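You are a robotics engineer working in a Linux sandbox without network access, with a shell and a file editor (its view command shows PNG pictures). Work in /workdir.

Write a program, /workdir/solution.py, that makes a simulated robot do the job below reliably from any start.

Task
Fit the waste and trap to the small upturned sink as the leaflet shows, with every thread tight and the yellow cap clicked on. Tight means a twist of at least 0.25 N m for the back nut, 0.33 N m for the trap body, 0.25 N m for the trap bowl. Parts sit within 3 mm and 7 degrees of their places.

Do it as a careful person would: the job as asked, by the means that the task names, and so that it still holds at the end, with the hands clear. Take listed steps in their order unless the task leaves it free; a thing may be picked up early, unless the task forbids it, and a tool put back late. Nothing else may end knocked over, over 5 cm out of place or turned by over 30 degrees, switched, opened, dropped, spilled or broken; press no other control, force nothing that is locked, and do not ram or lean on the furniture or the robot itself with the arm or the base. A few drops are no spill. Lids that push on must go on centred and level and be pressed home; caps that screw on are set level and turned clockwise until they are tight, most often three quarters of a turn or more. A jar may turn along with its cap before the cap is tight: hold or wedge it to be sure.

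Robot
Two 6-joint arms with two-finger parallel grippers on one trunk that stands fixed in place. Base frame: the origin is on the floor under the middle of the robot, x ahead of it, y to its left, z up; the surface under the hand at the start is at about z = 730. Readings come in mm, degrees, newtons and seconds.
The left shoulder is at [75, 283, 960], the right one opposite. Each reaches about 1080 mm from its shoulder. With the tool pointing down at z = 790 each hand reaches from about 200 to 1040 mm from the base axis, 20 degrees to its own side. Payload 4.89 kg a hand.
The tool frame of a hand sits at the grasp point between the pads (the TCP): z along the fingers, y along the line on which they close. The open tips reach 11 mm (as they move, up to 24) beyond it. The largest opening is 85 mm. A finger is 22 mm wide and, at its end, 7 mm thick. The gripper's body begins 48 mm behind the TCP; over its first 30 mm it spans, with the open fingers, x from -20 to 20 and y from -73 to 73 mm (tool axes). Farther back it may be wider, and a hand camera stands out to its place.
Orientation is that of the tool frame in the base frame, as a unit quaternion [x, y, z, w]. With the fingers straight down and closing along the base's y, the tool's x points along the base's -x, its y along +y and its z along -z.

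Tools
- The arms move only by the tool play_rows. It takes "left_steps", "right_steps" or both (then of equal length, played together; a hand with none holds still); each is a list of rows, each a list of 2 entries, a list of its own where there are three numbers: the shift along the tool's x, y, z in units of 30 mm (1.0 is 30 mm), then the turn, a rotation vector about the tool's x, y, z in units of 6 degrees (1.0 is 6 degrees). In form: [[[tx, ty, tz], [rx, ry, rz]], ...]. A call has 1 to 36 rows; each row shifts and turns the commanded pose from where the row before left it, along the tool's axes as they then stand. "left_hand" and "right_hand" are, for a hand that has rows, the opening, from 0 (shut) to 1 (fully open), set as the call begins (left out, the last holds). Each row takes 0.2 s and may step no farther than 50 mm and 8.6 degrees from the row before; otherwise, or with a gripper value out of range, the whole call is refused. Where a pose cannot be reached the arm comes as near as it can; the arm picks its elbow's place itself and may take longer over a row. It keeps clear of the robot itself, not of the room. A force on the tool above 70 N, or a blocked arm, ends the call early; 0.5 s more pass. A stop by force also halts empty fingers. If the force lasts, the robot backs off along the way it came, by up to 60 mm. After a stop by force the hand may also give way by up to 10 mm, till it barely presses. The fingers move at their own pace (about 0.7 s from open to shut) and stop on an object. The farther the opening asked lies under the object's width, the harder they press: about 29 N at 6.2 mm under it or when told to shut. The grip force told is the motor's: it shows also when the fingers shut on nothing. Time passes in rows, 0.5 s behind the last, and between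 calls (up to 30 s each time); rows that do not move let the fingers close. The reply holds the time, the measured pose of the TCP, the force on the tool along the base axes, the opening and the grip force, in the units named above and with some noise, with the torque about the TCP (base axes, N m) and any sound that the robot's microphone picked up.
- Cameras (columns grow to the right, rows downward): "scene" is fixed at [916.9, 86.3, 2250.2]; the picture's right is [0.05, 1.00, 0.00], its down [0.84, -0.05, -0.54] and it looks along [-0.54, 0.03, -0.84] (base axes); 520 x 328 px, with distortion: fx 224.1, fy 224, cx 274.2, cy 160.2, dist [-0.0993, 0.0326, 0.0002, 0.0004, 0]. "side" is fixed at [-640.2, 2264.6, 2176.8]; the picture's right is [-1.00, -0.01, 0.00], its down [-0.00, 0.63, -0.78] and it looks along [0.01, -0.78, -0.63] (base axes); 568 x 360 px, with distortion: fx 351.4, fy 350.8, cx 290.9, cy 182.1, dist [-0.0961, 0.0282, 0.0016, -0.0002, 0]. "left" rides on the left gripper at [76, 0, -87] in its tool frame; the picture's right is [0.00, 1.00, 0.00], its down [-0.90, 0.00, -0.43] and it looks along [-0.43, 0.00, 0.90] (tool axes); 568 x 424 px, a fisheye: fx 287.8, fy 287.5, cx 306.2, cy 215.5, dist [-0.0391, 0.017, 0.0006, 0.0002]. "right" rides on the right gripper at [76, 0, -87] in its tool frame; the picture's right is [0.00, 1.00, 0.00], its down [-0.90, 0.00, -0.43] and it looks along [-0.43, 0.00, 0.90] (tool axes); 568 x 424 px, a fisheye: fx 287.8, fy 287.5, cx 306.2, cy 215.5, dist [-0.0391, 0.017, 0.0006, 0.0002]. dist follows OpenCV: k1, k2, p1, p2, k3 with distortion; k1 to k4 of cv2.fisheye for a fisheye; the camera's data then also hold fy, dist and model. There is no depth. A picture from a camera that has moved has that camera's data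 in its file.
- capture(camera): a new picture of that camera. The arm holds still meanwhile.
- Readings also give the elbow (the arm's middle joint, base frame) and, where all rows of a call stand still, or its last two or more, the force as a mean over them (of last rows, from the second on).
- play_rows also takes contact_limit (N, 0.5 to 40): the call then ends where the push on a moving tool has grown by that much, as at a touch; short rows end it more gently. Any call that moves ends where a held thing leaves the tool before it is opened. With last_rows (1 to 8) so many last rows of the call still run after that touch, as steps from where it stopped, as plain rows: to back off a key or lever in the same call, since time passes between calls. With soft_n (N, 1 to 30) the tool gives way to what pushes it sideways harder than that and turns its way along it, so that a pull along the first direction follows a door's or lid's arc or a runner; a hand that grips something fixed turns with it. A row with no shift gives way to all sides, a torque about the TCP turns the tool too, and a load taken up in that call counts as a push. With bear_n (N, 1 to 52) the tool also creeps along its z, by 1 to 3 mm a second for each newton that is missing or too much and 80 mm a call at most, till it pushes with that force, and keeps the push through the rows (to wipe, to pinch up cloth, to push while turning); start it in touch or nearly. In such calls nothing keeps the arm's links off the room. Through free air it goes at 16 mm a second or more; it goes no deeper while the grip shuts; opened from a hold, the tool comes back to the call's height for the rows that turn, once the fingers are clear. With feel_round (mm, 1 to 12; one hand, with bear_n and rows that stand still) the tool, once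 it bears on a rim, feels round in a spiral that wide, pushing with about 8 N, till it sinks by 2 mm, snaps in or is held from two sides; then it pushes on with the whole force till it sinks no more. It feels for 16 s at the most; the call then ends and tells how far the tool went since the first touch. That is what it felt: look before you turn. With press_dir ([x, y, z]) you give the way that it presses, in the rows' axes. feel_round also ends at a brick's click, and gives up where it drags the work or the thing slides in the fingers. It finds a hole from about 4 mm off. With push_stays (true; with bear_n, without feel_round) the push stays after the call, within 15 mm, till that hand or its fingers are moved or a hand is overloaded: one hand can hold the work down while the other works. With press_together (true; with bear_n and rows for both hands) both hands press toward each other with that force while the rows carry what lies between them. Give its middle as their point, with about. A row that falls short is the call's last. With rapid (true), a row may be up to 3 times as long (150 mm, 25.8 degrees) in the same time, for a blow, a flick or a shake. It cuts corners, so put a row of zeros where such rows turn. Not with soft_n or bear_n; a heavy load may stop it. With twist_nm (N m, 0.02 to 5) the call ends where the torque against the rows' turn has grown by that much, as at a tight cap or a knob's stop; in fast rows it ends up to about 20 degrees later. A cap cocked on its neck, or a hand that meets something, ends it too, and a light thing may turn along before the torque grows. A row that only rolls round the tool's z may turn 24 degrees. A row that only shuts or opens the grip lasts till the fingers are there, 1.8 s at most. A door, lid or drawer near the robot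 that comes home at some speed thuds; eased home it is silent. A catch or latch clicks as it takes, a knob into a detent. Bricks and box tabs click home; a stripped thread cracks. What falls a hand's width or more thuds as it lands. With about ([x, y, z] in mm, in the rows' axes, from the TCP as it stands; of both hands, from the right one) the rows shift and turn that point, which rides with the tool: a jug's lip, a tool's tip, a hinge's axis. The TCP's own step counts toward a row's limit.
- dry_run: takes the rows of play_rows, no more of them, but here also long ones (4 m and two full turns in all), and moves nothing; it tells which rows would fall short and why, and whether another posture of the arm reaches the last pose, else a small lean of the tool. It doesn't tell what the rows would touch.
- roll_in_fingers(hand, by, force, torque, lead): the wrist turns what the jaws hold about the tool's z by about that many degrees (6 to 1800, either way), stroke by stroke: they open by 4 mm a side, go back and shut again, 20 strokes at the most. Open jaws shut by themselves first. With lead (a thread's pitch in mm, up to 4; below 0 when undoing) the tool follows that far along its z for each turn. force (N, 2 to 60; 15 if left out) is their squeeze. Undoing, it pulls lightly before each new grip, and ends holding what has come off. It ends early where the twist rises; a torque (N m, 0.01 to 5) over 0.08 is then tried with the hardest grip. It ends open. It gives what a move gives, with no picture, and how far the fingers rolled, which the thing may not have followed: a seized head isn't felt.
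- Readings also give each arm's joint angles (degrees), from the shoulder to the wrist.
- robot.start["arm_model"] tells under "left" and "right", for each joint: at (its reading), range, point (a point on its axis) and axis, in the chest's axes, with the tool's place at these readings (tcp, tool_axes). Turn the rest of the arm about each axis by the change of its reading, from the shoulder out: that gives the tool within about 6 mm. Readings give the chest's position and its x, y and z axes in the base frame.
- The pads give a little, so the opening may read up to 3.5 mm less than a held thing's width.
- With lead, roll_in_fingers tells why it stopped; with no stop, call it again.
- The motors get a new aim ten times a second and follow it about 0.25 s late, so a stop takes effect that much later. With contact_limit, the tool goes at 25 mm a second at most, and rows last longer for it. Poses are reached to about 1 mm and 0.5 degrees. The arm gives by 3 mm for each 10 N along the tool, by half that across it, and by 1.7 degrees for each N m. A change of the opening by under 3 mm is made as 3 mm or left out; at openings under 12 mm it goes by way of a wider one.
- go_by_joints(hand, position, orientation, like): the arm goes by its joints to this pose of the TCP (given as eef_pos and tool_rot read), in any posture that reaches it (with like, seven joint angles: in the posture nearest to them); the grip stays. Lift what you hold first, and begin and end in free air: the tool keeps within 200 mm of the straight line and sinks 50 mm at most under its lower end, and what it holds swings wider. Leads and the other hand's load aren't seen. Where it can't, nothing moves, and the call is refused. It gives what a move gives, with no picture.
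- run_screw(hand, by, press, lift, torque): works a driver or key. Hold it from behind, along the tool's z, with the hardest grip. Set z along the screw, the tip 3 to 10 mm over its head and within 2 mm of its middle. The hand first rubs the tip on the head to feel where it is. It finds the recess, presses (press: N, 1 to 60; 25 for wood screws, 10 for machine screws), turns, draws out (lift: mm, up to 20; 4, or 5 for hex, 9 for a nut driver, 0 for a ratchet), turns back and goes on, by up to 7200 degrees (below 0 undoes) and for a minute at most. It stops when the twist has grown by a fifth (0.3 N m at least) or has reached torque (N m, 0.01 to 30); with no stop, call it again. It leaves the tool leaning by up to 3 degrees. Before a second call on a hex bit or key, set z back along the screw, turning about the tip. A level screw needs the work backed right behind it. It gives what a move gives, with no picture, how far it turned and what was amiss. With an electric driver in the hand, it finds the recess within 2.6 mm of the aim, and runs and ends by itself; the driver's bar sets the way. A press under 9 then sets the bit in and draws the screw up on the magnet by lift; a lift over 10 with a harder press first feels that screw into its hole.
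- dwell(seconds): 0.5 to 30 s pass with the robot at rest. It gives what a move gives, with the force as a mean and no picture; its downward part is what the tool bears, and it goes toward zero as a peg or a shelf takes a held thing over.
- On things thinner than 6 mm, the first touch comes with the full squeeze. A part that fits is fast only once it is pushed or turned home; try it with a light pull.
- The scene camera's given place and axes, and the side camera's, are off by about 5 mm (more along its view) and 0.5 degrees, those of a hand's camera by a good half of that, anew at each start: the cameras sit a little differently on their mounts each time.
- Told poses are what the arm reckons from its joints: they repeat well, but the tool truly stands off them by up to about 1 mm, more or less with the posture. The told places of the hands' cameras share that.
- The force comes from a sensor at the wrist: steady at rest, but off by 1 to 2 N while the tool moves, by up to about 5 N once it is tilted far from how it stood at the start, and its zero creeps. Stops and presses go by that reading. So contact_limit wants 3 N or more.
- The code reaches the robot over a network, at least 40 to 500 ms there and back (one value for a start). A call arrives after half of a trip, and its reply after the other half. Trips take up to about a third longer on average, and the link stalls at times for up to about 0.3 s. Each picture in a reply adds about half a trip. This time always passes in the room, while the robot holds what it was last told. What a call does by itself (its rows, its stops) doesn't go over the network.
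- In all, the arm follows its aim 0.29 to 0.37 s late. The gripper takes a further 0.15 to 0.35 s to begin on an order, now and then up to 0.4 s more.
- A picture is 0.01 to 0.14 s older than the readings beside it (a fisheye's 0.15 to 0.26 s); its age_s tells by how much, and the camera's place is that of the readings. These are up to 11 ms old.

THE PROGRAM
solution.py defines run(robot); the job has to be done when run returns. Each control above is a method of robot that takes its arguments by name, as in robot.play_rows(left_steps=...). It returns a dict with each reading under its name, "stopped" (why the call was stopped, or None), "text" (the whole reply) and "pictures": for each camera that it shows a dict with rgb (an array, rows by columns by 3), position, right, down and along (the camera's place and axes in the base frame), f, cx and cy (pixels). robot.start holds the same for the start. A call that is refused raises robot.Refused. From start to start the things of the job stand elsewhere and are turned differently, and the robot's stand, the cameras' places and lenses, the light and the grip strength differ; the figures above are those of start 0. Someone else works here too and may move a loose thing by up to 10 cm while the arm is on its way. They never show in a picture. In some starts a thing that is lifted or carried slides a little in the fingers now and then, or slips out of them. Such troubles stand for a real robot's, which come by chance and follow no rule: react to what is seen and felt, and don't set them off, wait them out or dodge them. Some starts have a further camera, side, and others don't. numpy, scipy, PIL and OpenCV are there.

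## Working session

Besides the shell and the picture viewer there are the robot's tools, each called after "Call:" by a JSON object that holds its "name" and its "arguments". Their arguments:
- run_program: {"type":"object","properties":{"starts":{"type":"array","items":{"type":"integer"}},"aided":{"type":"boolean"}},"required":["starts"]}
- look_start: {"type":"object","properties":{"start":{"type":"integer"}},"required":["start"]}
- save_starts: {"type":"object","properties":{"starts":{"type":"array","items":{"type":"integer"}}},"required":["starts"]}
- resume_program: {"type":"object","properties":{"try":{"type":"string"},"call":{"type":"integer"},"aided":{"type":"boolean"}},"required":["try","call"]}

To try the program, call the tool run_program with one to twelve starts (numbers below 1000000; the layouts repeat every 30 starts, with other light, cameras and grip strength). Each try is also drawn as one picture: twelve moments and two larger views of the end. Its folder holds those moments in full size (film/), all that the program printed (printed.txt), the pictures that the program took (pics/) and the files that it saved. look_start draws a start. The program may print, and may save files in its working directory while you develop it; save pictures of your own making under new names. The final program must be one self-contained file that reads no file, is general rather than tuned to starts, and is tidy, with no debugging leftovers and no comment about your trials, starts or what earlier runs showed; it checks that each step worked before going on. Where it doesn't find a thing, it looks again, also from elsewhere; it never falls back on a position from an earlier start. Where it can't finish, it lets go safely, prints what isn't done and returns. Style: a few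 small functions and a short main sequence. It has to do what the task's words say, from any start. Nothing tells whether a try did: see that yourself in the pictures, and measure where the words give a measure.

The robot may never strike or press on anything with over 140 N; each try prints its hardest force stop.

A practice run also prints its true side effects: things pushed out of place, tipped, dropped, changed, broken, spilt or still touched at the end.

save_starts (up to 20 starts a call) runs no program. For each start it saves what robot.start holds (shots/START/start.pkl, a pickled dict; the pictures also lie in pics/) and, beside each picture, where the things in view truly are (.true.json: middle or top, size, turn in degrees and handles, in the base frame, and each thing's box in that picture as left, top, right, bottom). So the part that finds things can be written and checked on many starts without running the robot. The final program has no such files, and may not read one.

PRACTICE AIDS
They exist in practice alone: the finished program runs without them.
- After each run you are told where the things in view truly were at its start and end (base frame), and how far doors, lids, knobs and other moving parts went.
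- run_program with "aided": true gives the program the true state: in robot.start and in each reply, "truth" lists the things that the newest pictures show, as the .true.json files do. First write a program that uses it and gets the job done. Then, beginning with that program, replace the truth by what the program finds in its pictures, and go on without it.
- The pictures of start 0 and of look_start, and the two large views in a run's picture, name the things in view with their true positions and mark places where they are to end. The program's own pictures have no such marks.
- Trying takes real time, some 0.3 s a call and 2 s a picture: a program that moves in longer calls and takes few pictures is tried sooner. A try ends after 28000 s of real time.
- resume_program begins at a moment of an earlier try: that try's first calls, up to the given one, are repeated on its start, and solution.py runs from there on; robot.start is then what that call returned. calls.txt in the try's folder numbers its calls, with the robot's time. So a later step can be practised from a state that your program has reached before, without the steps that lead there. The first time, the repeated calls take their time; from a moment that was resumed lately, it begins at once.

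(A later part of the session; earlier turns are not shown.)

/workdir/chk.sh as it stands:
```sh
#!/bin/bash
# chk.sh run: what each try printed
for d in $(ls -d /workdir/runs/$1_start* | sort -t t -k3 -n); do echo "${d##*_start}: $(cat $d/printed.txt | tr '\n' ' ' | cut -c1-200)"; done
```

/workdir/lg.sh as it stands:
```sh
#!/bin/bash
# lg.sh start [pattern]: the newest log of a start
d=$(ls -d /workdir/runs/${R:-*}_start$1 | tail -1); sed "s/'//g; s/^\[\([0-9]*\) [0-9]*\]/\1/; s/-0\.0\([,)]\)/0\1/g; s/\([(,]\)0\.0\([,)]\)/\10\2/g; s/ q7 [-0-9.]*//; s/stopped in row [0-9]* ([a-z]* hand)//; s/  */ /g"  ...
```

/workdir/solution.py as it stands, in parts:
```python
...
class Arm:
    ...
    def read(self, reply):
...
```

```bash
cd /workdir && R=097 ./lg.sh 179 | head -60; cat src/*.py > solution.py; python3 -c "import ast;ast.parse(open('solution.py').read())"; wc solution.py; sed -n 1,120p src/h_work.py
```

```text
101 work moved (0.2,0) err (0.1,0.2) sinkyaw -90 
101 work moved (0.1,0) err (0.1,0.2) sinkyaw -90 
101 examine lower washer v3 0.50 (0.3,0.3,-60.3) t1 err(0.1,0.4,1.6) tt0 mis(0.2,2.2,1.0,0)
103 {contact_limit: 3} 18 (0.9,-0.1,18.8) F (-0.5,0.4,-1.5) Tz 0.01 w 39.2 : the force 
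104 {bear_n: 3} 4 (1.0,-0.4,13.7) F (0.1,-0.6,0.2) Tz 0.01 w 50.4 
105 {contact_limit: 4} 11 (0.1,-0.3,-38.1) F (0,-0.4,1.4) Tz 0.01 w 50.4 : the force 
106 {bear_n: 6} 3 (0.1,-0.4,-38.1) F (-1.5,0,7.2) Tz 0.02 w 50.4 
107 {bear_n: 1} 2 (0.1,-0.4,-38.1) F (0.1,-0.5,2.0) Tz 0.01 w 50.4 
108 pressed False (0.3,0,-62.5) t0 err(0.1,0.2,-0.6) tt0
114 work moved (-0.2,0.1) err (0,0.3) sinkyaw -90 
114 work moved (0,0.1) err (-0.1,0.4) sinkyaw -90 
114 examine lower washer v6 0.48 (0,0.2,-59.7) t0 err(-0.2,0.4,2.2) tt0 mis(0.1,2.8,0.5,0)
116 {contact_limit: 3} 18 (0.4,0.2,20.5) F (0.5,-0.5,0.1) Tz 0.0 w 39.2 : the force 
117 {bear_n: 3} 4 (-0.1,0.6,13.8) F (0.4,-0.9,0.2) Tz 0.0 w 50.0 
118 {contact_limit: 4} 12 (0.4,0.4,-37.9) F (-0.3,-0.4,1.5) Tz 0.01 w 50.0 : the force 
119 {bear_n: 6} 3 (0.4,0.3,-38.1) F (-1.5,0,7.4) Tz 0.01 w 50.4 
120 {bear_n: 1} 2 (0.4,0.4,-37.9) F (-0.5,-0.4,1.2) Tz 0.02 w 50.0 
121 pressed False (0.1,0.2,-62.5) t0 err(-0.1,-0.6,-0.6) tt0
127 work moved (0.1,0) err (0,0.4) sinkyaw -90 
127 work moved (0,0) err (0,0.4) sinkyaw -90 
127 examine lower washer v9 0.49 (0.1,0.5,-59.8) t0 err(-0.1,-0.3,2.1) tt0 mis(0.3,2.7,0.4,0)
129 {contact_limit: 3} 18 (0.4,0.1,19.5) F (-1.0,0.8,-0.9) Tz 0.0 w 39.2 : the force 
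130 {bear_n: 3} 4 (0.2,-0.3,15.1) F (-0.3,-0.6,0.5) Tz 0.0 w 49.6 
131 {contact_limit: 4} 12 (0.6,-0.6,-38.0) F (0,-0.9,1.4) Tz 0.01 w 49.6 : the force 
132 {bear_n: 6} 3 (0.6,-0.7,-38.1) F (-1.4,-0.2,7.1) Tz -0.01 w 50.0 
133 {bear_n: 1} 2 (0.6,-0.6,-38.0) F (-0.1,-0.4,0.8) Tz 0.01 w 49.6 
134 pressed False (0.2,0.2,-62.5) t0 err(0,-0.6,-0.6) tt0
140 work moved (-0.1,0.1) err (-0.1,0.4) sinkyaw -90 
140 work moved (0,0) err (-0.1,0.4) sinkyaw -90 
140 examine lower washer v12 0.49 (0,0.5,-60.1) t0 err(-0.2,-0.3,1.8) tt0 mis(0.3,2.4,0.1,0)
140 == DONE lower washer
146 examine overflow collar v15 0.70 (29.2,206.0,-129.7) t1 y71 err(0.1,-0.2,1.3) tt0 ty71 
148 plan seat_goals open 69 room 8.7 tilt 1 yaw 71 -> (0,0,-49) tilt 0 yaw -87 room 5.6
152 {contact_limit: 6} 8 (28.8,206.2,-114.1) F (0,-0.6,0.3) Tz 0.02 w 69.2 
153 hold w 52.8 (0,0.0,15.0) (0.00,0.00,-1.00)
154 picked w 52.8 (28.8,206.2,-104.3) t1 y71 err(-0.3,0,1.7) tt0 ty71
157 in hand v17 w 52.8 slid (1.0,0,-0.1) (0,-0.1,0.7) (-0.7,0.5,25.0) t0 y-87 err(-0.1,1.2,1.9) tt1 ty-87
161 mouth (0,0.0)
162 {contact_limit: 4} 14 (0.8,-0.1,-31.0) F (-0.3,-0.3,1.1) Tz 0.01 w 52.8 : the force 
163 {bear_n: 1} 2 (0.8,-0.1,-31.0) F (-0.4,-0.2,0.3) Tz 0.02 w 52.8 
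163 letting go (0.6,0.9,-45.9) t0 y-87 err(0.3,0.5,2.0) tt0 ty-87 w 52.8
171 work moved (0.2,0) err (0,0.4) sinkyaw -90 collar -86.5 true -87
171 work moved (0.1,-0.1) err (0.1,0.3) sinkyaw -90 collar -86.6 true -87
171 examine overflow collar v20 0.63 (0.6,0.7,-46.8) t1 y-87 err(0.3,0.4,1.2) tt0 ty-87 mis(0.6,1.8,1.0,3.4)
173 {contact_limit: 4} 15 (0.8,-0.5,-15.0) F (-0.3,-0.9,1.5) Tz 0.02 w 42.8 : the force 
174 {bear_n: 6} 3 (0.7,-0.3,-15.1) F (-1.1,-2.3,6.9) Tz 0.02 w 43.2 
175 {bear_n: 1} 2 (0.7,-0.3,-14.9) F (-0.4,-0.9,1.0) Tz 0.02 w 42.8 
176 pressed False (0.3,0.1,-48.6) t0 y-90 err(-0.9,-0.2,-0.7) tt0 ty-87
182 work moved (-0.1,0.2) err (0,0.5) sinkyaw -90 collar -86.8 true -87
182 work moved (0,0) err (0,0.5) sinkyaw -90 collar -86.5 true -87
182 examine overflow collar v23 0.63 (0.3,0.7,-47.1) t0 y-86 err(0.1,0.4,0.9) tt0 ty-87 mis(0.4,1.5,0.2,3.5)
182 == DONE overflow collar
188 examine upper washer v26 0.60 (-99.5,184.6,-130.5) t0 err(0.3,-0.3,0.4) tt0 
190 plan seat_goals open 73 room 3.0 tilt 0 yaw -45 -> (0,0,-35) tilt 0 yaw 60 room 2.3
194 {contact_limit: 6} 8 (-99.8,184.3,-116.2) F (-0.2,-0.4,0.4) Tz 0.02 w 73.2 
195 hold w 56.8 (0,0.0,14.7) (0.00,0.00,-1.00)
196 picked w 56.8 (-99.6,184.3,-105.9) t0 err(0.3,-0.5,-1.0) tt2
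199 in hand v28 w 56.8 slid (0.2,0,-0.7) (0,-2.0,0) (0.2,0.8,17.1) t0 err(0,0,-1.0) tt3
203 mouth (0,0.0)
204 {contact_limit: 4} 8 (-0.2,0.7,-20.5) F (0.3,-0.6,1.2) Tz 0.02 w 56.8 : the force 
 1544 10231 76903 solution.py


# ---------------------------------------------------------------- handling

STARTED, NEARLY_HOME = 45, 1040  # how far a part is turned to start its thread, and before it is tightened


def straddle(bench, part, grip, check=True):
    """Put the open fingers round a part, after a last look that it is still there."""
    arm, tool = bench.arm, part.pose @ grip.tool
    above = shift(way_out(tool) * 40) @ tool
    go(bench, above, grip.opening)
    if check and grade(part, part.pose, [arm.look()], bench.others(part, tool[:3, 3], 200)) < 0.08:
        raise Trouble("the %s is no longer there" % part.name)
    arm.reach(line(arm.aim, above))
    if arm.touch(tool, 6) or norm((arm.pose - tool)[:3, 3]) > 4:
        raise Trouble("the fingers did not get to the %s" % part.name)


def take_hold(bench, part, grip, check=True):
    """Close the fingers on a part. At a ring that lies flat, they first go right down to the surface and stay there."""
    arm = bench.arm
    straddle(bench, part, grip, check)
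    shut = part.shut if part.shut < grip.width else grip.width - 8
    if moved(part.pose, part.shape.skin)[:, 2].max() < bench.level(part.pose[:3, 3]) + 7:
        arm.stay(grip.width + 5, rows=3, bear_n=3)
        arm.stay(shut, rows=3, bear_n=3)
    arm.stay(shut)
    squashed = part.rubber and grip.width > 2 * part.shape.inner[0]
    if arm.width > grip.width + 3 or arm.width < shut + 1 and not squashed:
        raise Trouble("the fingers missed the %s" % part.name)


def let_go(bench, opening):
    arm = bench.arm
    arm.load = None
    arm.stay(opening)
    arm.reach(line(arm.aim, shift(way_out(arm.aim) * 40) @ arm.aim, 20))


def check_hold(arm):
    if abs(arm.width - arm.gripped) > 3 and not arm.load.rubber:
        raise Trouble("the %s slid in the fingers" % arm.load.name)


def pick_up(bench, part, grip):
    arm = bench.arm
    take_hold(bench, part, grip)
    arm.load, arm.held, arm.taken, arm.gripped = part, grip.tool, arm.pose, arm.width
    if part.turned == STARTED:
        arm.twist(-STARTED - 15, 8)
    part.turned, part.fast, arm.heard = 0, False, ""
    arm.reach(line(arm.aim, shift(way_out(arm.aim) * 25) @ arm.aim, 10))
    check_hold(arm)


def hover(bench, part, goal, rise):
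    """Bring the held part so high over a pose, after a look at how it sits in the fingers: it may have swung or slid."""
    arm = bench.arm
    go(bench, raised(goal, rise + 15) @ arm.held)
    check_hold(arm)
    if not part.soft:
        views, others, rated = [arm.look()], [bench.sink], []
        for sunk, swing in ((0, 0.3), (0, 3), (7, 1), (14, 1), (-6, 1), (-12, 1)):
            pose = fit(part.shape, raised(part.pose, -sunk), views, (1.5, 0.1, 1.5, 0.2, swing, 2), (6, 4, 3, 2, 2), others, arm.pose)
            rated.append((grade(part, pose, views, others) - (0.13 if sunk else swing / 90), pose))
        arm.held = inv(ranked(rated)[0][1]) @ arm.pose
    arm.reach(line(arm.aim, raised(goal, rise) @ arm.held))


def set_down(bench, part, grip, goal):
    pick_up(bench, part, grip)
    hover(bench, part, goal, 15)
    bench.arm.touch(raised(goal, -2.5) @ bench.arm.held)
    let_go(bench, grip.opening)


def unseat(bench, part, grip, goal):
    """Ease a limp ring partly off its stand, so that a finger fits inside it. A full grip would bind it to the stand."""
    straddle(bench, part, grip)
    bench.arm.stay(grip.width - 2.5)
    bench.arm.follow([raised(bench.arm.aim, (goal - part.pose)[2, 3]), goal @ grip.tool])
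    part.pose = raised(goal, -7)
    let_go(bench, grip.opening)


def find_mouth(arm, tool, lever):
    """Ease a held ring onto a post that it meets with the TCP at a pose, and tell how far it had to be moved over.

    Where it bears on the post's rim, the torque tells on which side. The rim lies by the lever under the TCP.
    """
    over = np.zeros(3)
    for _ in range(6):
        arm.reach(line(arm.aim, shift(over + 2 * Z) @ tool, 5))
        free = arm.force[2]
        for depth in (1, 2.3, 3.6):
            if arm.force[2] - free < 3.5:
                arm.reach([shift(over - depth * Z) @ tool])
        if arm.force[2] - free < 1.3:
            break
        bearing = arm.wrench()
        arm.reach([shift(over + 3 * Z) @ tool])
        force, torque = bearing - arm.wrench()
        over = over + 0.8 * unit(cross(Z, torque + cross(Z * lever / 1000, force)))
    return over


def start_thread(arm, part):
    """Turn the held part a little, till a light pull shows that its thread has taken.

    A thread ends three turns after it takes. So a part that has to end facing one way
    must take at once, or else is lifted off and set on again.
    """
    start, angle = arm.aim, 24 if part.round else 4
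    for _ in range(10):
        arm.stay(rows=3, bear_n=10)
        arm.twist(angle, 5, bear_n=10)
        arm.stay(rows=2, bear_n=2)
        resting = arm.aim
        arm.follow([raised(resting, 3)] * 2)
```

Call:
{"name": "run_program", "arguments": {"starts": [187,188,189,190,191,192,193,194,195,196,197,198], "aided": false}}

```text
start 187: the program ran to its end; ended at 1502 s after 714 calls; force stops 0; side effects: none; picture: runs/098_start187/film.png
truly, at the start (base frame, mm): rubber washer middle [370.0, 220.0, 751.0], turned -90.0 degrees; overflow collar middle [484.0, 220.0, 751.0], turned -159.0 degrees; rubber washer middle [370.0, 305.0, 751.0], turned -90.0 degrees; tail seal middle [616.0, 256.0, 745.0], turned -115.0 degrees; dip tube middle [656.0, -245.0, 744.0], turned -97.0 degrees; trap seal middle [570.0, -150.0, 751.0], turned -90.0 degrees; back nut middle [515.0, 341.0, 747.0], turned -13.0 degrees; trap body middle [347.0, -183.0, 767.0], turned 61.0 degrees; trap bowl middle [475.0, -150.0, 764.0], turned -90.0 degrees; blanking cap middle [448.0, -323.0, 739.0], turned 90.0 degrees; waste leaflet middle [778.0, 6.0, 863.0], turned -89.0 degrees; small upturned sink middle [470.0, 35.0, 811.0], turned -90.0 degrees; wooden parts board middle [470.0, 35.0, 742.0], turned -90.0 degrees
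truly, at the end (base frame, mm): rubber washer middle [470.0, 36.0, 847.0], turned -127.0 degrees; overflow collar middle [468.0, 20.0, 834.0], turned -93.0 degrees; rubber washer middle [469.0, 36.0, 820.0], turned -126.0 degrees; tail seal middle [469.0, 36.0, 880.0], turned -122.0 degrees; dip tube middle [470.0, 37.0, 925.0], turned -45.0 degrees; trap seal middle [469.0, 36.0, 924.0], turned -92.0 degrees; back nut middle [469.0, 36.0, 857.0], turned 108.0 degrees; trap body middle [469.0, 40.0, 903.0], turned -92.0 degrees; trap bowl middle [469.0, 36.0, 951.0], turned 99.0 degrees; blanking cap middle [471.0, 94.0, 930.0], turned 90.0 degrees

start 188: the program ran to its end; ended at 1595 s after 758 calls; force stops 0; side effects: none; picture: runs/098_start188/film.png
truly, at the start (base frame, mm): rubber washer middle [520.0, 220.0, 751.0], turned -90.0 degrees; overflow collar middle [625.0, 265.0, 751.0], turned 164.0 degrees; rubber washer middle [520.0, 305.0, 751.0], turned -90.0 degrees; tail seal middle [739.0, 224.0, 745.0], turned -113.0 degrees; dip tube middle [710.0, -275.0, 775.0], turned -23.0 degrees; trap seal middle [720.0, -150.0, 751.0], turned -90.0 degrees; back nut middle [639.0, 358.0, 746.0], turned -176.0 degrees; trap body middle [455.0, -257.0, 763.0], turned 69.0 degrees; trap bowl middle [650.0, -284.0, 764.0], turned 2.0 degrees; blanking cap middle [655.0, -205.0, 749.0], turned -103.0 degrees; small upturned sink middle [620.0, 35.0, 811.0], turned -90.0 degrees; wooden parts board middle [620.0, 35.0, 742.0], turned -90.0 degrees
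truly, at the end (base frame, mm): rubber washer middle [624.0, 37.0, 847.0], turned -154.0 degrees; overflow collar middle [624.0, 22.0, 834.0], turned -90.0 degrees; rubber washer middle [624.0, 38.0, 820.0], turned -76.0 degrees; tail seal middle [624.0, 37.0, 880.0], turned -119.0 degrees; dip tube middle [624.0, 38.0, 925.0], turned -22.0 degrees; trap seal middle [624.0, 37.0, 924.0], turned 43.0 degrees; back nut middle [624.0, 37.0, 857.0], turned 35.0 degrees; trap body middle [624.0, 41.0, 903.0], turned -90.0 degrees; trap bowl middle [624.0, 37.0, 951.0], turned -169.0 degrees; blanking cap middle [623.0, 95.0, 930.0], turned -59.0 degrees

start 189: the program ran to its end; ended at 1823 s after 883 calls; force stops 0; side effects: none; picture: runs/098_start189/film.png
truly, at the start (base frame, mm): rubber washer middle [370.0, 120.0, 751.0], turned -90.0 degrees; overflow collar middle [522.0, 153.0, 751.0], turned 114.0 degrees; rubber washer middle [370.0, 205.0, 751.0], turned -90.0 degrees; tail seal middle [625.0, 136.0, 743.0], turned 104.0 degrees; dip tube middle [658.0, -113.0, 744.0], turned -90.0 degrees; trap seal middle [570.0, -250.0, 751.0], turned -90.0 degrees; back nut middle [508.0, 245.0, 747.0], turned -91.0 degrees; trap body middle [399.0, -264.0, 767.0], turned -38.0 degrees; trap bowl middle [597.0, -408.0, 759.0], turned 137.0 degrees; blanking cap middle [522.0, -409.0, 739.0], turned -78.0 degrees; small upturned sink middle [470.0, -65.0, 811.0], turned -90.0 degrees; waste leaflet middle [794.0, -24.0, 863.0], turned -88.0 degrees; wooden parts board middle [470.0, -65.0, 742.0], turned -90.0 degrees
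truly, at the end (base frame, mm): rubber washer middle [461.0, -58.0, 820.0], turned -84.0 degrees; overflow collar middle [456.0, -72.0, 834.0], turned -107.0 degrees; rubber washer middle [461.0, -57.0, 847.0], turned -108.0 degrees; dip tube middle [461.0, -57.0, 925.0], turned -94.0 degrees; trap seal middle [460.0, -57.0, 924.0], turned 110.0 degrees; back nut middle [460.0, -57.0, 857.0], turned 23.0 degrees; trap body middle [461.0, -54.0, 903.0], turned -94.0 degrees; trap bowl middle [460.0, -57.0, 951.0], turned 54.0 degrees; blanking cap middle [464.0, 1.0, 930.0], turned -95.0 degrees

start 190: the program ran to its end; ended at 1323 s after 663 calls; force stops 0; side effects: none; picture: runs/098_start190/film.png
truly, at the start (base frame, mm): rubber washer middle [520.0, 220.0, 751.0], turned -90.0 degrees; overflow collar middle [659.0, 242.0, 751.0], turned 32.0 degrees; rubber washer middle [520.0, 305.0, 751.0], turned -90.0 degrees; tail seal middle [747.0, 215.0, 745.0], turned 154.0 degrees; dip tube middle [805.0, -359.0, 744.0], turned -106.0 degrees; trap seal middle [720.0, -150.0, 751.0], turned -90.0 degrees; back nut middle [609.0, 359.0, 746.0], turned -166.0 degrees; trap body middle [505.0, -254.0, 767.0], turned 144.0 degrees; trap bowl middle [642.0, -310.0, 759.0], turned -102.0 degrees; blanking cap middle [599.0, -166.0, 749.0], turned -77.0 degrees; small upturned sink middle [620.0, 35.0, 811.0], turned -90.0 degrees; wooden parts board middle [620.0, 35.0, 742.0], turned -90.0 degrees
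truly, at the end (base frame, mm): rubber washer middle [616.0, 36.0, 847.0], turned 175.0 degrees; overflow collar middle [616.0, 20.0, 834.0], turned -92.0 degrees; rubber washer middle [617.0, 36.0, 820.0], turned -123.0 degrees; tail seal middle [617.0, 34.0, 880.0], turned 148.0 degrees; dip tube middle [617.0, 35.0, 925.0], turned 178.0 degrees; trap seal middle [616.0, 35.0, 924.0], turned -114.0 degrees; back nut middle [617.0, 35.0, 857.0], turned 40.0 degrees; trap body middle [617.0, 39.0, 903.0], turned -91.0 degrees; trap bowl middle [617.0, 35.0, 951.0], turned -2.0 degrees; blanking cap middle [618.0, 93.0, 930.0], turned -19.0 degrees

start 191: the program ran to its end; ended at 1305 s after 619 calls; force stops 0; side effects: none; picture: runs/098_start191/film.png
truly, at the start (base frame, mm): rubber washer middle [320.0, 70.0, 751.0], turned -90.0 degrees; overflow collar middle [431.0, 70.0, 751.0], turned 0.0 degrees; rubber washer middle [320.0, 155.0, 751.0], turned -90.0 degrees; tail seal middle [567.0, 50.0, 745.0], turned 115.0 degrees; dip tube middle [552.0, -394.0, 775.0], turned 59.0 degrees; trap seal middle [520.0, -300.0, 751.0], turned -90.0 degrees; back nut middle [447.0, 163.0, 747.0], turned 38.0 degrees; trap body middle [320.0, -340.0, 773.0], turned -90.0 degrees; trap bowl middle [428.0, -466.0, 754.0], turned 8.0 degrees; blanking cap middle [393.0, -368.0, 749.0], turned -65.0 degrees; small upturned sink middle [420.0, -115.0, 811.0], turned -90.0 degrees; waste leaflet middle [714.0, -139.0, 863.0], turned -87.0 degrees; wooden parts board middle [420.0, -115.0, 742.0], turned -90.0 degrees
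truly, at the end (base frame, mm): rubber washer middle [422.0, -120.0, 820.0], turned -112.0 degrees; overflow collar middle [422.0, -136.0, 834.0], turned -91.0 degrees; rubber washer middle [422.0, -120.0, 847.0], turned -168.0 degrees; tail seal middle [422.0, -120.0, 880.0], turned 109.0 degrees; dip tube middle [422.0, -120.0, 925.0], turned 67.0 degrees; trap seal middle [422.0, -120.0, 924.0], turned -97.0 degrees; back nut middle [422.0, -120.0, 857.0], turned 133.0 degrees; trap body middle [422.0, -116.0, 903.0], turned -91.0 degrees; trap bowl middle [422.0, -120.0, 951.0], turned -179.0 degrees; blanking cap middle [423.0, -62.0, 930.0], turned -2.0 degrees

start 192: the program ran to its end; ended at 1417 s after 683 calls; force stops 0; side effects: none; picture: runs/098_start192/film.png
truly, at the start (base frame, mm): rubber washer middle [470.0, 170.0, 751.0], turned -90.0 degrees; overflow collar middle [581.0, 170.0, 751.0], turned 0.0 degrees; rubber washer middle [470.0, 255.0, 751.0], turned -90.0 degrees; tail seal middle [713.0, 164.0, 745.0], turned -65.0 degrees; dip tube middle [493.0, -396.0, 744.0], turned -179.0 degrees; trap seal middle [670.0, -200.0, 751.0], turned -90.0 degrees; back nut middle [621.0, 269.0, 747.0], turned 77.0 degrees; trap body middle [725.0, -375.0, 757.0], turned 172.0 degrees; trap bowl middle [587.0, -306.0, 764.0], turned 99.0 degrees; blanking cap middle [745.0, -103.0, 739.0], turned -138.0 degrees; small upturned sink middle [570.0, -15.0, 811.0], turned -90.0 degrees; wooden parts board middle [570.0, -15.0, 742.0], turned -90.0 degrees; waste leaflet middle [884.0, -20.0, 863.0], turned -98.0 degrees
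truly, at the end (base frame, mm): rubber washer middle [571.0, -16.0, 820.0], turned -93.0 degrees; overflow collar middle [571.0, -31.0, 834.0], turned -90.0 degrees; rubber washer middle [571.0, -16.0, 847.0], turned 175.0 degrees; tail seal middle [571.0, -16.0, 880.0], turned -64.0 degrees; dip tube middle [571.0, -16.0, 925.0], turned 134.0 degrees; trap seal middle [571.0, -17.0, 924.0], turned -158.0 degrees; back nut middle [571.0, -16.0, 857.0], turned -157.0 degrees; trap body middle [571.0, -12.0, 903.0], turned -90.0 degrees; trap bowl middle [571.0, -16.0, 951.0], turned -87.0 degrees; blanking cap middle [571.0, 42.0, 930.0], turned -77.0 degrees

start 193: the program ran to its end; ended at 1464 s after 704 calls; force stops 0; side effects: none; picture: runs/098_start193/film.png
truly, at the start (base frame, mm): rubber washer middle [320.0, 170.0, 751.0], turned -90.0 degrees; overflow collar middle [431.0, 170.0, 751.0], turned 0.0 degrees; rubber washer middle [320.0, 255.0, 751.0], turned -90.0 degrees; tail seal middle [538.0, 192.0, 745.0], turned 93.0 degrees; dip tube middle [495.0, -329.0, 775.0], turned -176.0 degrees; trap seal middle [520.0, -200.0, 751.0], turned -90.0 degrees; back nut middle [350.0, 339.0, 737.0], turned 163.0 degrees; trap body middle [321.0, -345.0, 765.0], turned 150.0 degrees; trap bowl middle [315.0, -200.0, 764.0], turned -94.0 degrees; blanking cap middle [590.0, -113.0, 741.0], turned 96.0 degrees; waste leaflet middle [745.0, -41.0, 863.0], turned -95.0 degrees; small upturned sink middle [420.0, -15.0, 811.0], turned -90.0 degrees; wooden parts board middle [420.0, -15.0, 742.0], turned -90.0 degrees
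truly, at the end (base frame, mm): rubber washer middle [422.0, -11.0, 820.0], turned -77.0 degrees; overflow collar middle [421.0, -28.0, 834.0], turned -93.0 degrees; rubber washer middle [421.0, -11.0, 847.0], turned -20.0 degrees; tail seal middle [422.0, -11.0, 880.0], turned 108.0 degrees; dip tube middle [422.0, -11.0, 925.0], turned -177.0 degrees; trap seal middle [422.0, -11.0, 924.0], turned 27.0 degrees; back nut middle [422.0, -11.0, 857.0], turned -19.0 degrees; trap body middle [422.0, -8.0, 903.0], turned -91.0 degrees; trap bowl middle [422.0, -11.0, 951.0], turned 94.0 degrees; blanking cap middle [422.0, 47.0, 930.0], turned -123.0 degrees

start 194: the program ran to its end; ended at 1372 s after 671 calls; force stops 0; side effects: none; picture: runs/098_start194/film.png
truly, at the start (base frame, mm): rubber washer middle [470.0, 120.0, 751.0], turned -90.0 degrees; overflow collar middle [638.0, 160.0, 751.0], turned -95.0 degrees; rubber washer middle [470.0, 205.0, 751.0], turned -90.0 degrees; tail seal middle [709.0, 161.0, 745.0], turned -11.0 degrees; dip tube middle [688.0, -417.0, 765.0], turned 104.0 degrees; trap seal middle [670.0, -250.0, 751.0], turned -90.0 degrees; back nut middle [489.0, 283.0, 737.0], turned -67.0 degrees; trap body middle [470.0, -290.0, 773.0], turned -90.0 degrees; trap bowl middle [598.0, -281.0, 764.0], turned -84.0 degrees; blanking cap middle [453.0, -423.0, 739.0], turned 171.0 degrees; small upturned sink middle [570.0, -65.0, 811.0], turned -90.0 degrees; wooden parts board middle [570.0, -65.0, 742.0], turned -90.0 degrees
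truly, at the end (base frame, mm): rubber washer middle [578.0, -61.0, 820.0], turned -96.0 degrees; overflow collar middle [578.0, -77.0, 834.0], turned -93.0 degrees; rubber washer middle [578.0, -61.0, 847.0], turned -83.0 degrees; tail seal middle [578.0, -62.0, 880.0], turned -16.0 degrees; dip tube middle [578.0, -62.0, 925.0], turned 103.0 degrees; trap seal middle [579.0, -61.0, 924.0], turned 107.0 degrees; back nut middle [578.0, -62.0, 857.0], turned 146.0 degrees; trap body middle [578.0, -58.0, 903.0], turned -95.0 degrees; trap bowl middle [578.0, -62.0, 951.0], turned 69.0 degrees; blanking cap middle [583.0, -4.0, 930.0], turned 20.0 degrees

start 195: the program ran to its end; ended at 1595 s after 738 calls; force stops 0; side effects: none; picture: runs/098_start195/film.png
truly, at the start (base frame, mm): rubber washer middle [470.0, 220.0, 751.0], turned -90.0 degrees; overflow collar middle [581.0, 220.0, 751.0], turned 0.0 degrees; rubber washer middle [470.0, 305.0, 751.0], turned -90.0 degrees; tail seal middle [676.0, 223.0, 745.0], turned 93.0 degrees; dip tube middle [473.0, -347.0, 744.0], turned -2.0 degrees; trap seal middle [670.0, -150.0, 751.0], turned -90.0 degrees; back nut middle [571.0, 400.0, 737.0], turned 32.0 degrees; trap body middle [470.0, -190.0, 773.0], turned -90.0 degrees; trap bowl middle [594.0, -312.0, 759.0], turned -176.0 degrees; blanking cap middle [762.0, -196.0, 739.0], turned -91.0 degrees; small upturned sink middle [570.0, 35.0, 811.0], turned -90.0 degrees; waste leaflet middle [889.0, 79.0, 863.0], turned -84.0 degrees; wooden parts board middle [570.0, 35.0, 742.0], turned -90.0 degrees
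truly, at the end (base frame, mm): rubber washer middle [573.0, 37.0, 847.0], turned -140.0 degrees; overflow collar middle [573.0, 20.0, 834.0], turned -91.0 degrees; rubber washer middle [574.0, 36.0, 820.0], turned -48.0 degrees; tail seal middle [573.0, 36.0, 880.0], turned 87.0 degrees; dip tube middle [573.0, 37.0, 925.0], turned 67.0 degrees; trap seal middle [572.0, 36.0, 924.0], turned -89.0 degrees; back nut middle [573.0, 36.0, 857.0], turned 110.0 degrees; trap body middle [573.0, 39.0, 903.0], turned -89.0 degrees; trap bowl middle [573.0, 36.0, 951.0], turned -69.0 degrees; blanking cap middle [572.0, 94.0, 930.0], turned -27.0 degrees

start 196: the program ran to its end; ended at 1747 s after 721 calls; force stops 0; side effects: none; picture: runs/098_start196/film.png
truly, at the start (base frame, mm): rubber washer middle [520.0, 220.0, 751.0], turned -90.0 degrees; overflow collar middle [631.0, 220.0, 751.0], turned 0.0 degrees; rubber washer middle [520.0, 305.0, 751.0], turned -90.0 degrees; tail seal middle [763.0, 205.0, 745.0], turned -147.0 degrees; dip tube middle [586.0, -322.0, 765.0], turned -79.0 degrees; trap seal middle [720.0, -150.0, 751.0], turned -90.0 degrees; back nut middle [562.0, 399.0, 737.0], turned -103.0 degrees; trap body middle [471.0, -152.0, 766.0], turned -17.0 degrees; trap bowl middle [625.0, -150.0, 764.0], turned -90.0 degrees; blanking cap middle [675.0, -321.0, 739.0], turned -170.0 degrees; small upturned sink middle [620.0, 35.0, 811.0], turned -90.0 degrees; wooden parts board middle [620.0, 35.0, 742.0], turned -90.0 degrees
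truly, at the end (base frame, mm): rubber washer middle [624.0, 34.0, 820.0], turned -47.0 degrees; overflow collar middle [624.0, 18.0, 834.0], turned -90.0 degrees; rubber washer middle [625.0, 34.0, 847.0], turned -50.0 degrees; tail seal middle [624.0, 34.0, 880.0], turned -154.0 degrees; dip tube middle [624.0, 34.0, 925.0], turned -69.0 degrees; trap seal middle [624.0, 34.0, 924.0], turned 78.0 degrees; back nut middle [624.0, 35.0, 857.0], turned 81.0 degrees; trap body middle [624.0, 38.0, 903.0], turned -91.0 degrees; trap bowl middle [624.0, 35.0, 951.0], turned 97.0 degrees; blanking cap middle [625.0, 93.0, 930.0], turned -24.0 degrees

start 197: the program ran to its end; ended at 1464 s after 733 calls; force stops 0; side effects: none; picture: runs/098_start197/film.png
truly, at the start (base frame, mm): rubber washer middle [420.0, 70.0, 751.0], turned -90.0 degrees; overflow collar middle [531.0, 70.0, 751.0], turned 0.0 degrees; rubber washer middle [420.0, 155.0, 751.0], turned -90.0 degrees; tail seal middle [635.0, 57.0, 745.0], turned 171.0 degrees; dip tube middle [664.0, -377.0, 775.0], turned -18.0 degrees; trap seal middle [620.0, -300.0, 751.0], turned -90.0 degrees; back nut middle [593.0, 155.0, 747.0], turned 116.0 degrees; trap body middle [387.0, -311.0, 766.0], turned 12.0 degrees; trap bowl middle [525.0, -300.0, 764.0], turned -90.0 degrees; blanking cap middle [587.0, -459.0, 739.0], turned -84.0 degrees; small upturned sink middle [520.0, -115.0, 811.0], turned -90.0 degrees
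truly, at the end (base frame, mm): rubber washer middle [523.0, -110.0, 820.0], turned -75.0 degrees; overflow collar middle [524.0, -125.0, 834.0], turned -88.0 degrees; rubber washer middle [524.0, -109.0, 847.0], turned -122.0 degrees; tail seal middle [523.0, -110.0, 880.0], turned -179.0 degrees; trap seal middle [523.0, -110.0, 924.0], turned -74.0 degrees; back nut middle [523.0, -110.0, 857.0], turned -134.0 degrees; trap body middle [523.0, -106.0, 903.0], turned -89.0 degrees; trap bowl middle [523.0, -110.0, 951.0], turned 69.0 degrees; blanking cap middle [522.0, -52.0, 930.0], turned -60.0 degrees

start 198: the program ran to its end; ended at 1365 s after 602 calls; force stops 0; side effects: none; picture: runs/098_start198/film.png
truly, at the start (base frame, mm): rubber washer middle [520.0, 170.0, 751.0], turned -90.0 degrees; overflow collar middle [646.0, 168.0, 751.0], turned 0.0 degrees; rubber washer middle [520.0, 255.0, 751.0], turned -90.0 degrees; tail seal middle [725.0, 169.0, 745.0], turned -99.0 degrees; dip tube middle [643.0, -373.0, 765.0], turned 142.0 degrees; trap seal middle [720.0, -200.0, 751.0], turned -90.0 degrees; back nut middle [568.0, 335.0, 737.0], turned -7.0 degrees; trap body middle [520.0, -240.0, 773.0], turned -90.0 degrees; trap bowl middle [562.0, -360.0, 759.0], turned -21.0 degrees; blanking cap middle [619.0, -240.0, 749.0], turned 99.0 degrees; small upturned sink middle [620.0, -15.0, 811.0], turned -90.0 degrees; wooden parts board middle [620.0, -15.0, 742.0], turned -90.0 degrees
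truly, at the end (base frame, mm): rubber washer middle [617.0, -12.0, 847.0], turned -139.0 degrees; overflow collar middle [616.0, -29.0, 834.0], turned -91.0 degrees; rubber washer middle [616.0, -12.0, 820.0], turned -68.0 degrees; tail seal middle [616.0, -13.0, 880.0], turned -106.0 degrees; dip tube middle [616.0, -12.0, 925.0], turned 137.0 degrees; trap seal middle [617.0, -13.0, 924.0], turned -113.0 degrees; back nut middle [616.0, -13.0, 857.0], turned 176.0 degrees; trap body middle [616.0, -9.0, 903.0], turned -91.0 degrees; trap bowl middle [616.0, -13.0, 951.0], turned 61.0 degrees; blanking cap middle [617.0, 45.0, 930.0], turned 157.0 degrees
```

```bash
cd /workdir && cp solution.py final_098.py && ./chk.sh 098; ls runs/098_start189 runs/098_start189/film; grep -c . runs/098_start189/calls.txt
```

```text
187: 
188: 
189: 
190: 
191: 
192: 
193: 
194: 
195: 
196: 
197: 
198: 
runs/098_start189:
calls.txt
film
film.png
pics
printed.txt
solution.py

runs/098_start189/film:
00_0s.png
01_39s.png
02_115s.png
03_166s.png
04_310s.png
05_429s.png
06_658s.png
07_911s.png
08_1123s.png
09_1314s.png
10_1620s.png
11_1823s.png
883
```

View /workdir/runs/098_start189/film.png

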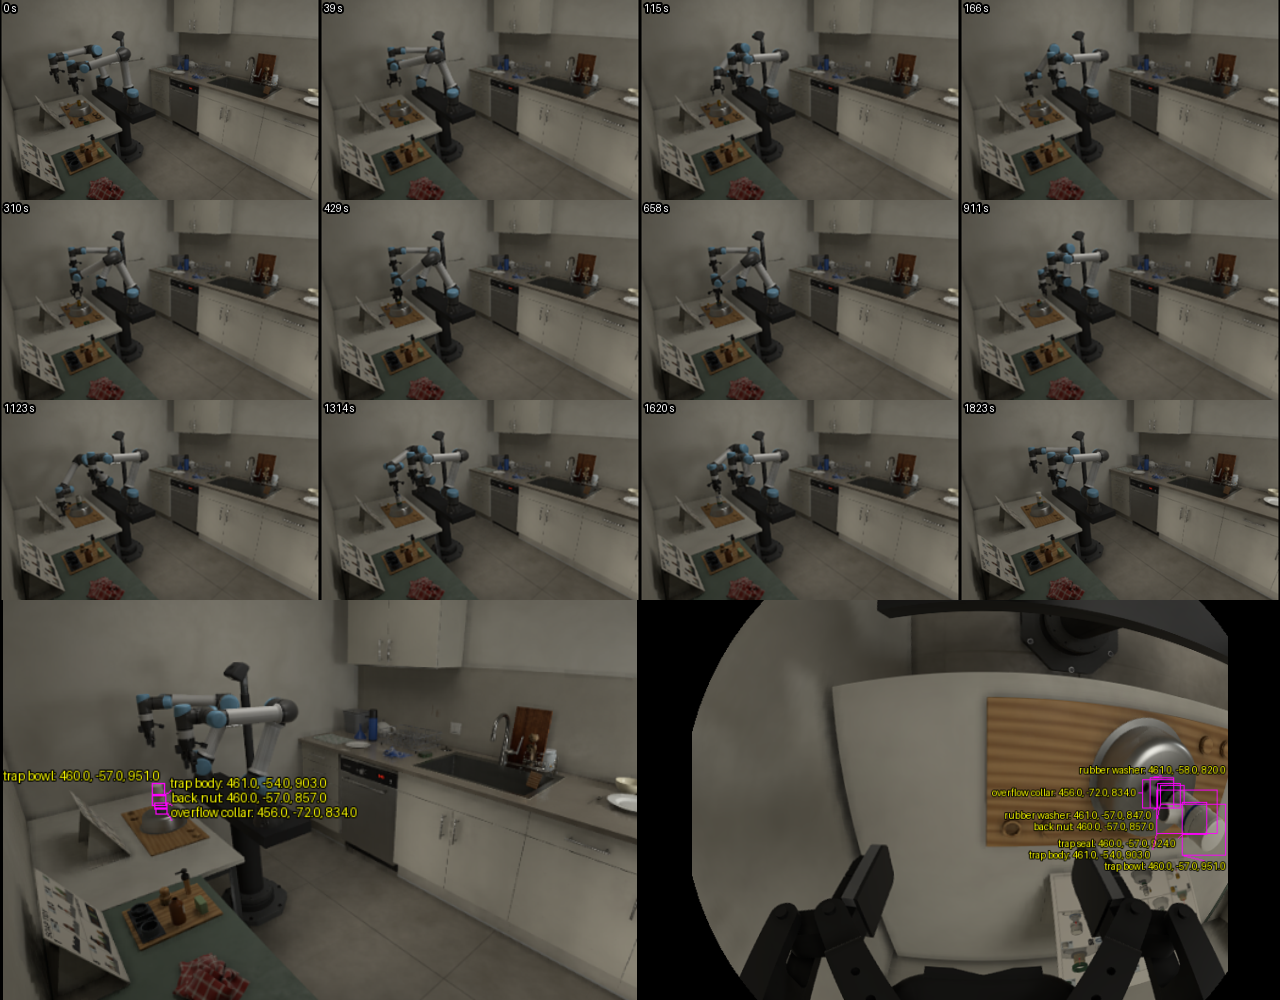

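```bash
cd /workdir && sed -n 120,350p src/h_work.py
```

```text
        arm.follow([raised(resting, 3)] * 2)
        if (arm.pose - resting)[2, 3] < 1.3:
            arm.follow([resting])
            part.turned = STARTED
            return arm.twist(STARTED - angle, bear_n=8)
        arm.reach(line(arm.aim, raised(start, 5 if part.round else 14)))
        arm.touch(raised(start, -1), 6)
    raise Trouble("the thread of the %s did not take" % part.name)


def insert(bench, part, grip, goal):
    """Set a part on the work; start its thread, or click it on."""
    arm, centre = bench.arm, goal[:3, 3]
    work = np.vstack([moved(other.pose, other.shape.skin) for other in bench.others(part, centre, 130)])
    mouth = work[norm((work - centre)[:, :2], axis=1) < part.shape.outer[0] + 4, 2].max()
    rise = max(mouth - moved(goal, part.shape.skin)[:, 2].min(), 0)
    pick_up(bench, part, grip)
    hover(bench, part, goal, rise + 14)
    tool = goal @ arm.held
    if part.shape.inner[0] > 20 and not part.soft:
        tool = shift(find_mouth(arm, raised(tool, rise), tool[2, 3] + rise - mouth)) @ tool
    arm.touch(raised(tool, -2.5 if part.rubber else -10))
    if (arm.pose - tool)[2, 3] > 3.5 and not part.rubber:
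        arm.stay(rows=2, bear_n=8, feel_round=4)
    if part.torque and (arm.pose - tool)[2, 3] > -7:  # lower down, the fingers would rub on the parts beneath
        start_thread(arm, part)
        bench.slide([thing for thing in bench.work() if thing is not part], (part.pose - bench.seat(part))[:3, 3])
    if part is bench.cap:
        arm.stay(rows=4, bear_n=20)
        part.fast = "snap" in arm.heard
    if not part.rubber:
        arm.stay(rows=2, bear_n=1)
    let_go(bench, grip.opening)
    if part.rubber:
        part.pose = bench.seat(part)


def bring(bench, part):
    """Take a part to its seat, or first set it down so that it can be taken there."""
    ways = [(straight_grips, seat_goals, insert), (slanted_grips, table_goals, set_down), (crosswise_grips, table_goals, set_down)]
    if part is bench.trap_seal:
        ways = [(straight_grips, leaning_goals, unseat) if bench.on_stand(part.pose, 8) else (wall_grips, seat_goals, insert)]
    for arm in arms_for(bench, part.pose[:3, 3]):
        employ(bench, arm)
        for grips, goals, move in ways:
            chosen = plan(bench, part, grips, goals)
            if chosen:
                bench.tried.append(part.pose @ chosen[0].tool)
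                return move(bench, part, *chosen)
    raise Trouble("there is no room to take the %s" % part.name)


def stroke(arm, part, zero):
    """Turn the held part as far as the wrist goes: briskly, then in small steps near the end of its three turns.

    The hand bears down as the twist grows, and harder where it stalls, so that the sink does not turn along.
    """
    brisk = min(arm.winding(arm.joints) - 2, NEARLY_HOME - part.turned)
    if brisk > 0:
        part.turned = NEARLY_HOME if arm.twist(brisk, bear_n=8, twist_nm=0.3) else part.turned + brisk
    stalls, twist, slipped = 0, arm.torque[2] - zero, arm.pose[2, 3] - 5
    while part.turned >= NEARLY_HOME and not part.fast and arm.winding(arm.joints) > 5 and arm.pose[2, 3] > slipped:
        arm.twist(1.5 if twist > 0.3 else 2.5 if twist > 0.12 else 5, bear_n=24 + 1.5 * stalls if twist > 0.12 else 8)
        before, twist = twist, arm.torque[2] - zero
        stalls += 0.3 < twist < before + 0.04
        part.fast = twist > part.torque + 0.17 or stalls > 6


def back_stroke(arm, part):
    """Turn the held part back as far as the wrist goes, or till its thread is only just started."""
    if part.fast:
        arm.stay(rows=3, bear_n=24)
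        arm.twist(NEARLY_HOME - 3 * 360 - part.lead, 4, bear_n=24)
    left = max(part.turned + arm.winding(arm.joints) - 334, STARTED)
    arm.twist(left - part.turned, bear_n=3)
    part.turned, part.fast = left, False


def screw(bench, part, way=1):
    """Run a started thread down, stroke by stroke, and tighten it; with a way of -1, run it back."""
    arm, centre = bench.arm, bench.seat(part)[:2, 3]
    for _ in range(10):
        part.pose = shift([*centre, part.pose[2, 3]]) @ turn(Z, heading(part.pose))
        grips = [(way * winding_cost(arm, part.pose @ grip.tool), grip) for cost, grip in straight_grips(bench, part) if cost < 0.1]
        grip = next(iter(best_grips(bench, part, grips, 1)), None)
        if grip is None:
            raise Trouble("there is no room to turn the %s" % part.name)
        zero = arm.torque[2]
        take_hold(bench, part, grip, check=False)
        held = inv(arm.pose) @ part.pose
        if way > 0:
            stroke(arm, part, zero)
        else:
            back_stroke(arm, part)
        arm.stay(rows=2, bear_n=1)
        part.pose = arm.pose @ held
        part.pose = raised(part.pose, max(-bench.misfit(part)[1], 0))  # the fingers may have slid down it
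        let_go(bench, grip.opening)
        centre = part.pose[:2, 3]
        if part.fast or part.turned == STARTED:
            return


def unscrew(bench, part):
    screw(bench, part, -1)


def centre_ring(bench, part):
    """Scoop the low side of a cocked ring in against the neck, so that its high side can slip off the neck's rim."""
    arm, seat, low = bench.arm, bench.seat(part)[:3, 3], unit(part.pose[:3, 2] * (1, 1, 0))
    sag = max(seat[2] - 1 - moved(part.pose, part.shape.skin)[:, 2].min(), 0)
    scoops = []
    for aside in range(-60, 61, 10):
        side = moved(turn(Z, aside), low)
        hand = turn(cross(Z, side), 15) @ hand_down(np.zeros(3), wrapped(2 * math.degrees(math.atan2(side[1], side[0])) + 180) / 2)
        end = shift(seat + 28 * side - 2.5 * Z) @ hand @ shift((0, -34 * np.sign(hand[:3, 1] @ side), -fingertip(68)))
        scoops.append((abs(aside) / 30, (side, shift(8 * side - 1.8 * sag * Z) @ end, end)))
    for side, start, end in roomiest(scoops, lambda scoop: bench.gap(moved(scoop[1], hand_points(68)), part), 2):
        go(bench, raised(start, 50), 68)
        arm.touch(start, 6)
        arm.reach(line(arm.aim, end, 2) + [end] + line(end, shift(3 * side + 10 * Z) @ end, 3) + [raised(end, 45)])


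def press(bench, part):
    """Push a part home with the fingertips, one of them on its high side. By spreading, they draw a ring off a rim."""
    arm, seat = bench.arm, bench.seat(part)
    top = part.shape.skin[:, 2].max() + fingertip(part.press)
    grips = (Grip(hand_down(Z * top, spin), part.press, part.press) for spin in range(0, 360, 15))
    options = [(-20 * abs((seat @ grip.tool)[:3, 1] @ part.pose[:3, 2]) + (seat @ grip.tool)[0, 0], grip) for grip in grips]
    arm.heard = ""
    for grip in roomiest(options, lambda grip: bench.gap(moved(raised(seat, 4) @ grip.tool, hand_points(part.press)), part), 1):
        tool = seat @ grip.tool
        go(bench, raised(tool, max((part.pose - seat)[2, 3], -part.seat) + 25), part.press - part.spread)
        if part.spread and arm.touch(raised(tool, -2), 3):
            arm.stay(part.press, rows=4, bear_n=3)
        arm.touch(raised(tool, -2))
        arm.stay(rows=3, bear_n=6 if part.press else 25)
        arm.stay(rows=2, bear_n=1)
        arm.reach(line(arm.aim, raised(arm.aim, 15), 8))
    part.pose, part.fast = seat, part.fast or "snap" in arm.heard


def is_home(bench, part):
    aside, above, tilt, askew = bench.misfit(part)
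    return aside < 2.5 and abs(above) < 2.5 and tilt < 6 and abs(askew) < 6 and (part.fast or bool(part.press))


def recover(bench, error):
    """Put back what the hand still holds, or guess where it fell; then open the hand and take it clear."""
    arm, part = bench.arm, bench.arm.load
    lost = part and "left the" in str(error)
    with suppress(Trouble):
        if part and not lost and not part.turned:
            go(bench, raised(arm.taken, 30))
            arm.touch(arm.taken)
    with suppress(Trouble):
        let_go(bench, arm.width + 12)
    if lost and norm((part.pose - bench.seat(part))[:2, 3]) < 25:
        part.pose = raised(bench.seat(part), part.entry)
    elif lost:
        skin = moved(part.pose, part.shape.skin)
        part.pose = raised(part.pose, (bench.level(skin) - skin[:, 2]).max())


def next_turn(bench, part, done):
    """What a part on a thread needs. One that faces the wrong way, or would come to, is taken off again."""
    askew = bench.misfit(part)[3]
    if part.fast:
        return unscrew if abs(askew) > 6 and done.count(unscrew) < 2 else None
    astray = part.turned == STARTED and not part.round and abs(askew + STARTED - part.lead) > 5
    return bring if astray or not part.turned or unscrew in done[-1:] else screw


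def next_step(bench, part, done):
    """What a part needs, as it is seen to lie after the steps done so far; None once it is as far home as it will go."""
    aside, _, _, askew = bench.misfit(part)
    if is_home(bench, part):
        return None
    if not bench.carries(part):
        return bring
    if part.torque:
        return next_turn(bench, part, done)
    if abs(askew) > 5 or sum(step is not bring for step in done[-5:]) == 5:
        return bring
    return centre_ring if part is bench.trap_seal and aside > (3 if centre_ring in done[-1:] else 1.5) else press


def install(bench, part):
    """Work on a part until the pictures show it home."""
    done = []
    while len(done) < 14:
        locate(bench, part)
        done.append(next_step(bench, part, done))
        if done[-1] is None:
            return
        done[-1](bench, part)
    raise Trouble("the %s would not go home" % part.name)


def persist(bench, part, before):
    """Install a part in spite of mishaps. After one, the part before is checked again unless it is covered."""
    mishaps = 0
    while True:
        try:
            if mishaps and before:
                locate(bench, part)
                if not bench.carries(part):
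                    install(bench, before)
            return install(bench, part)
        except Trouble as error:
            recover(bench, error)
            mishaps += 3 if isinstance(error, Knock) else 1
            if mishaps >= 8:
                raise


def run(robot):
    bench = Bench(robot)
    waiting = bench.parts[:8] + [bench.tube] + bench.parts[8:]  # the loose tube is checked again before the bowl hides it
    before = None
    try:
        take_stock(bench)
        while waiting:
            persist(bench, waiting[0], before)
            before = waiting.pop(0)
            if not is_home(bench, before):
                print("The %s is tight, but not quite in its place." % before.name)
    except Trouble as error:
        print("Not fitted: %s (%s)." % (", ".join(dict.fromkeys(part.name for part in waiting)), error))
    with suppress(Trouble):
        park(bench, bench.arm)
```

```bash
cd /workdir && sed -n 1,5p runs/098_start189/calls.txt | cut -c1-300; grep -n "twist\|roll" runs/098_start189/calls.txt | head -70 | cut -c1-150; ls runs/098_start189/pics | wc -l; cat dev/mont.py
```

```text
1 2.6 s play_rows
2 5.1 s play_rows
3 5.2 s capture
4 7.1 s play_rows
5 11.4 s play_rows
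386
import sys,glob,cv2,numpy as np,json
def mont(run,nums,out,point,half=70,cols=6,size=200):
    ims=[]
    for n in nums:
        f=glob.glob(f'/workdir/runs/{run}/pics/{n:03d}_*.png')[0]; im=cv2.imread(f); c=json.load(open(f[:-3]+'json'))
        d=np.array(point)-c['position']; p=np.array([d@c['right'],d@c['down'],d@c['along']]); r=np.hypot(p[0],p[1]); th=np.arctan2(r,p[2])
        u,v=c['cx']+c['f']*th*p[0]/r,c['cy']+c['f']*th*p[1]/r; h=int(half*c['f']/np.linalg.norm(d))
        x=cv2.resize(cv2.getRectSubPix(im,(2*h,2*h),(float(u),float(v))),(size,size),interpolation=cv2.INTER_CUBIC)
        x=np.clip(x*1.4,0,255).astype(np.uint8)
        for vec,col in (((0,-60,0),(0,255,0)),):
            d2=d+vec; p=np.array([d2@c['right'],d2@c['down'],d2@c['along']]); r=np.hypot(p[0],p[1]); th=np.arctan2(r,p[2])
            cv2.circle(x,(int(size/2+(c['cx']+c['f']*th*p[0]/r-u)*size/2/h),int(size/2+(c['cy']+c['f']*th*p[1]/r-v)*size/2/h)),3,col,-1)
        cv2.putText(x,str(n),(3,14),0,0.5,(0,255,255),1); ims.append(x)
    while len(ims)%cols: ims.append(ims[0]*0)
    cv2.imwrite(out,np.vstack([np.hstack(ims[i:i+cols]) for i in range(0,len(ims),cols)]))
```

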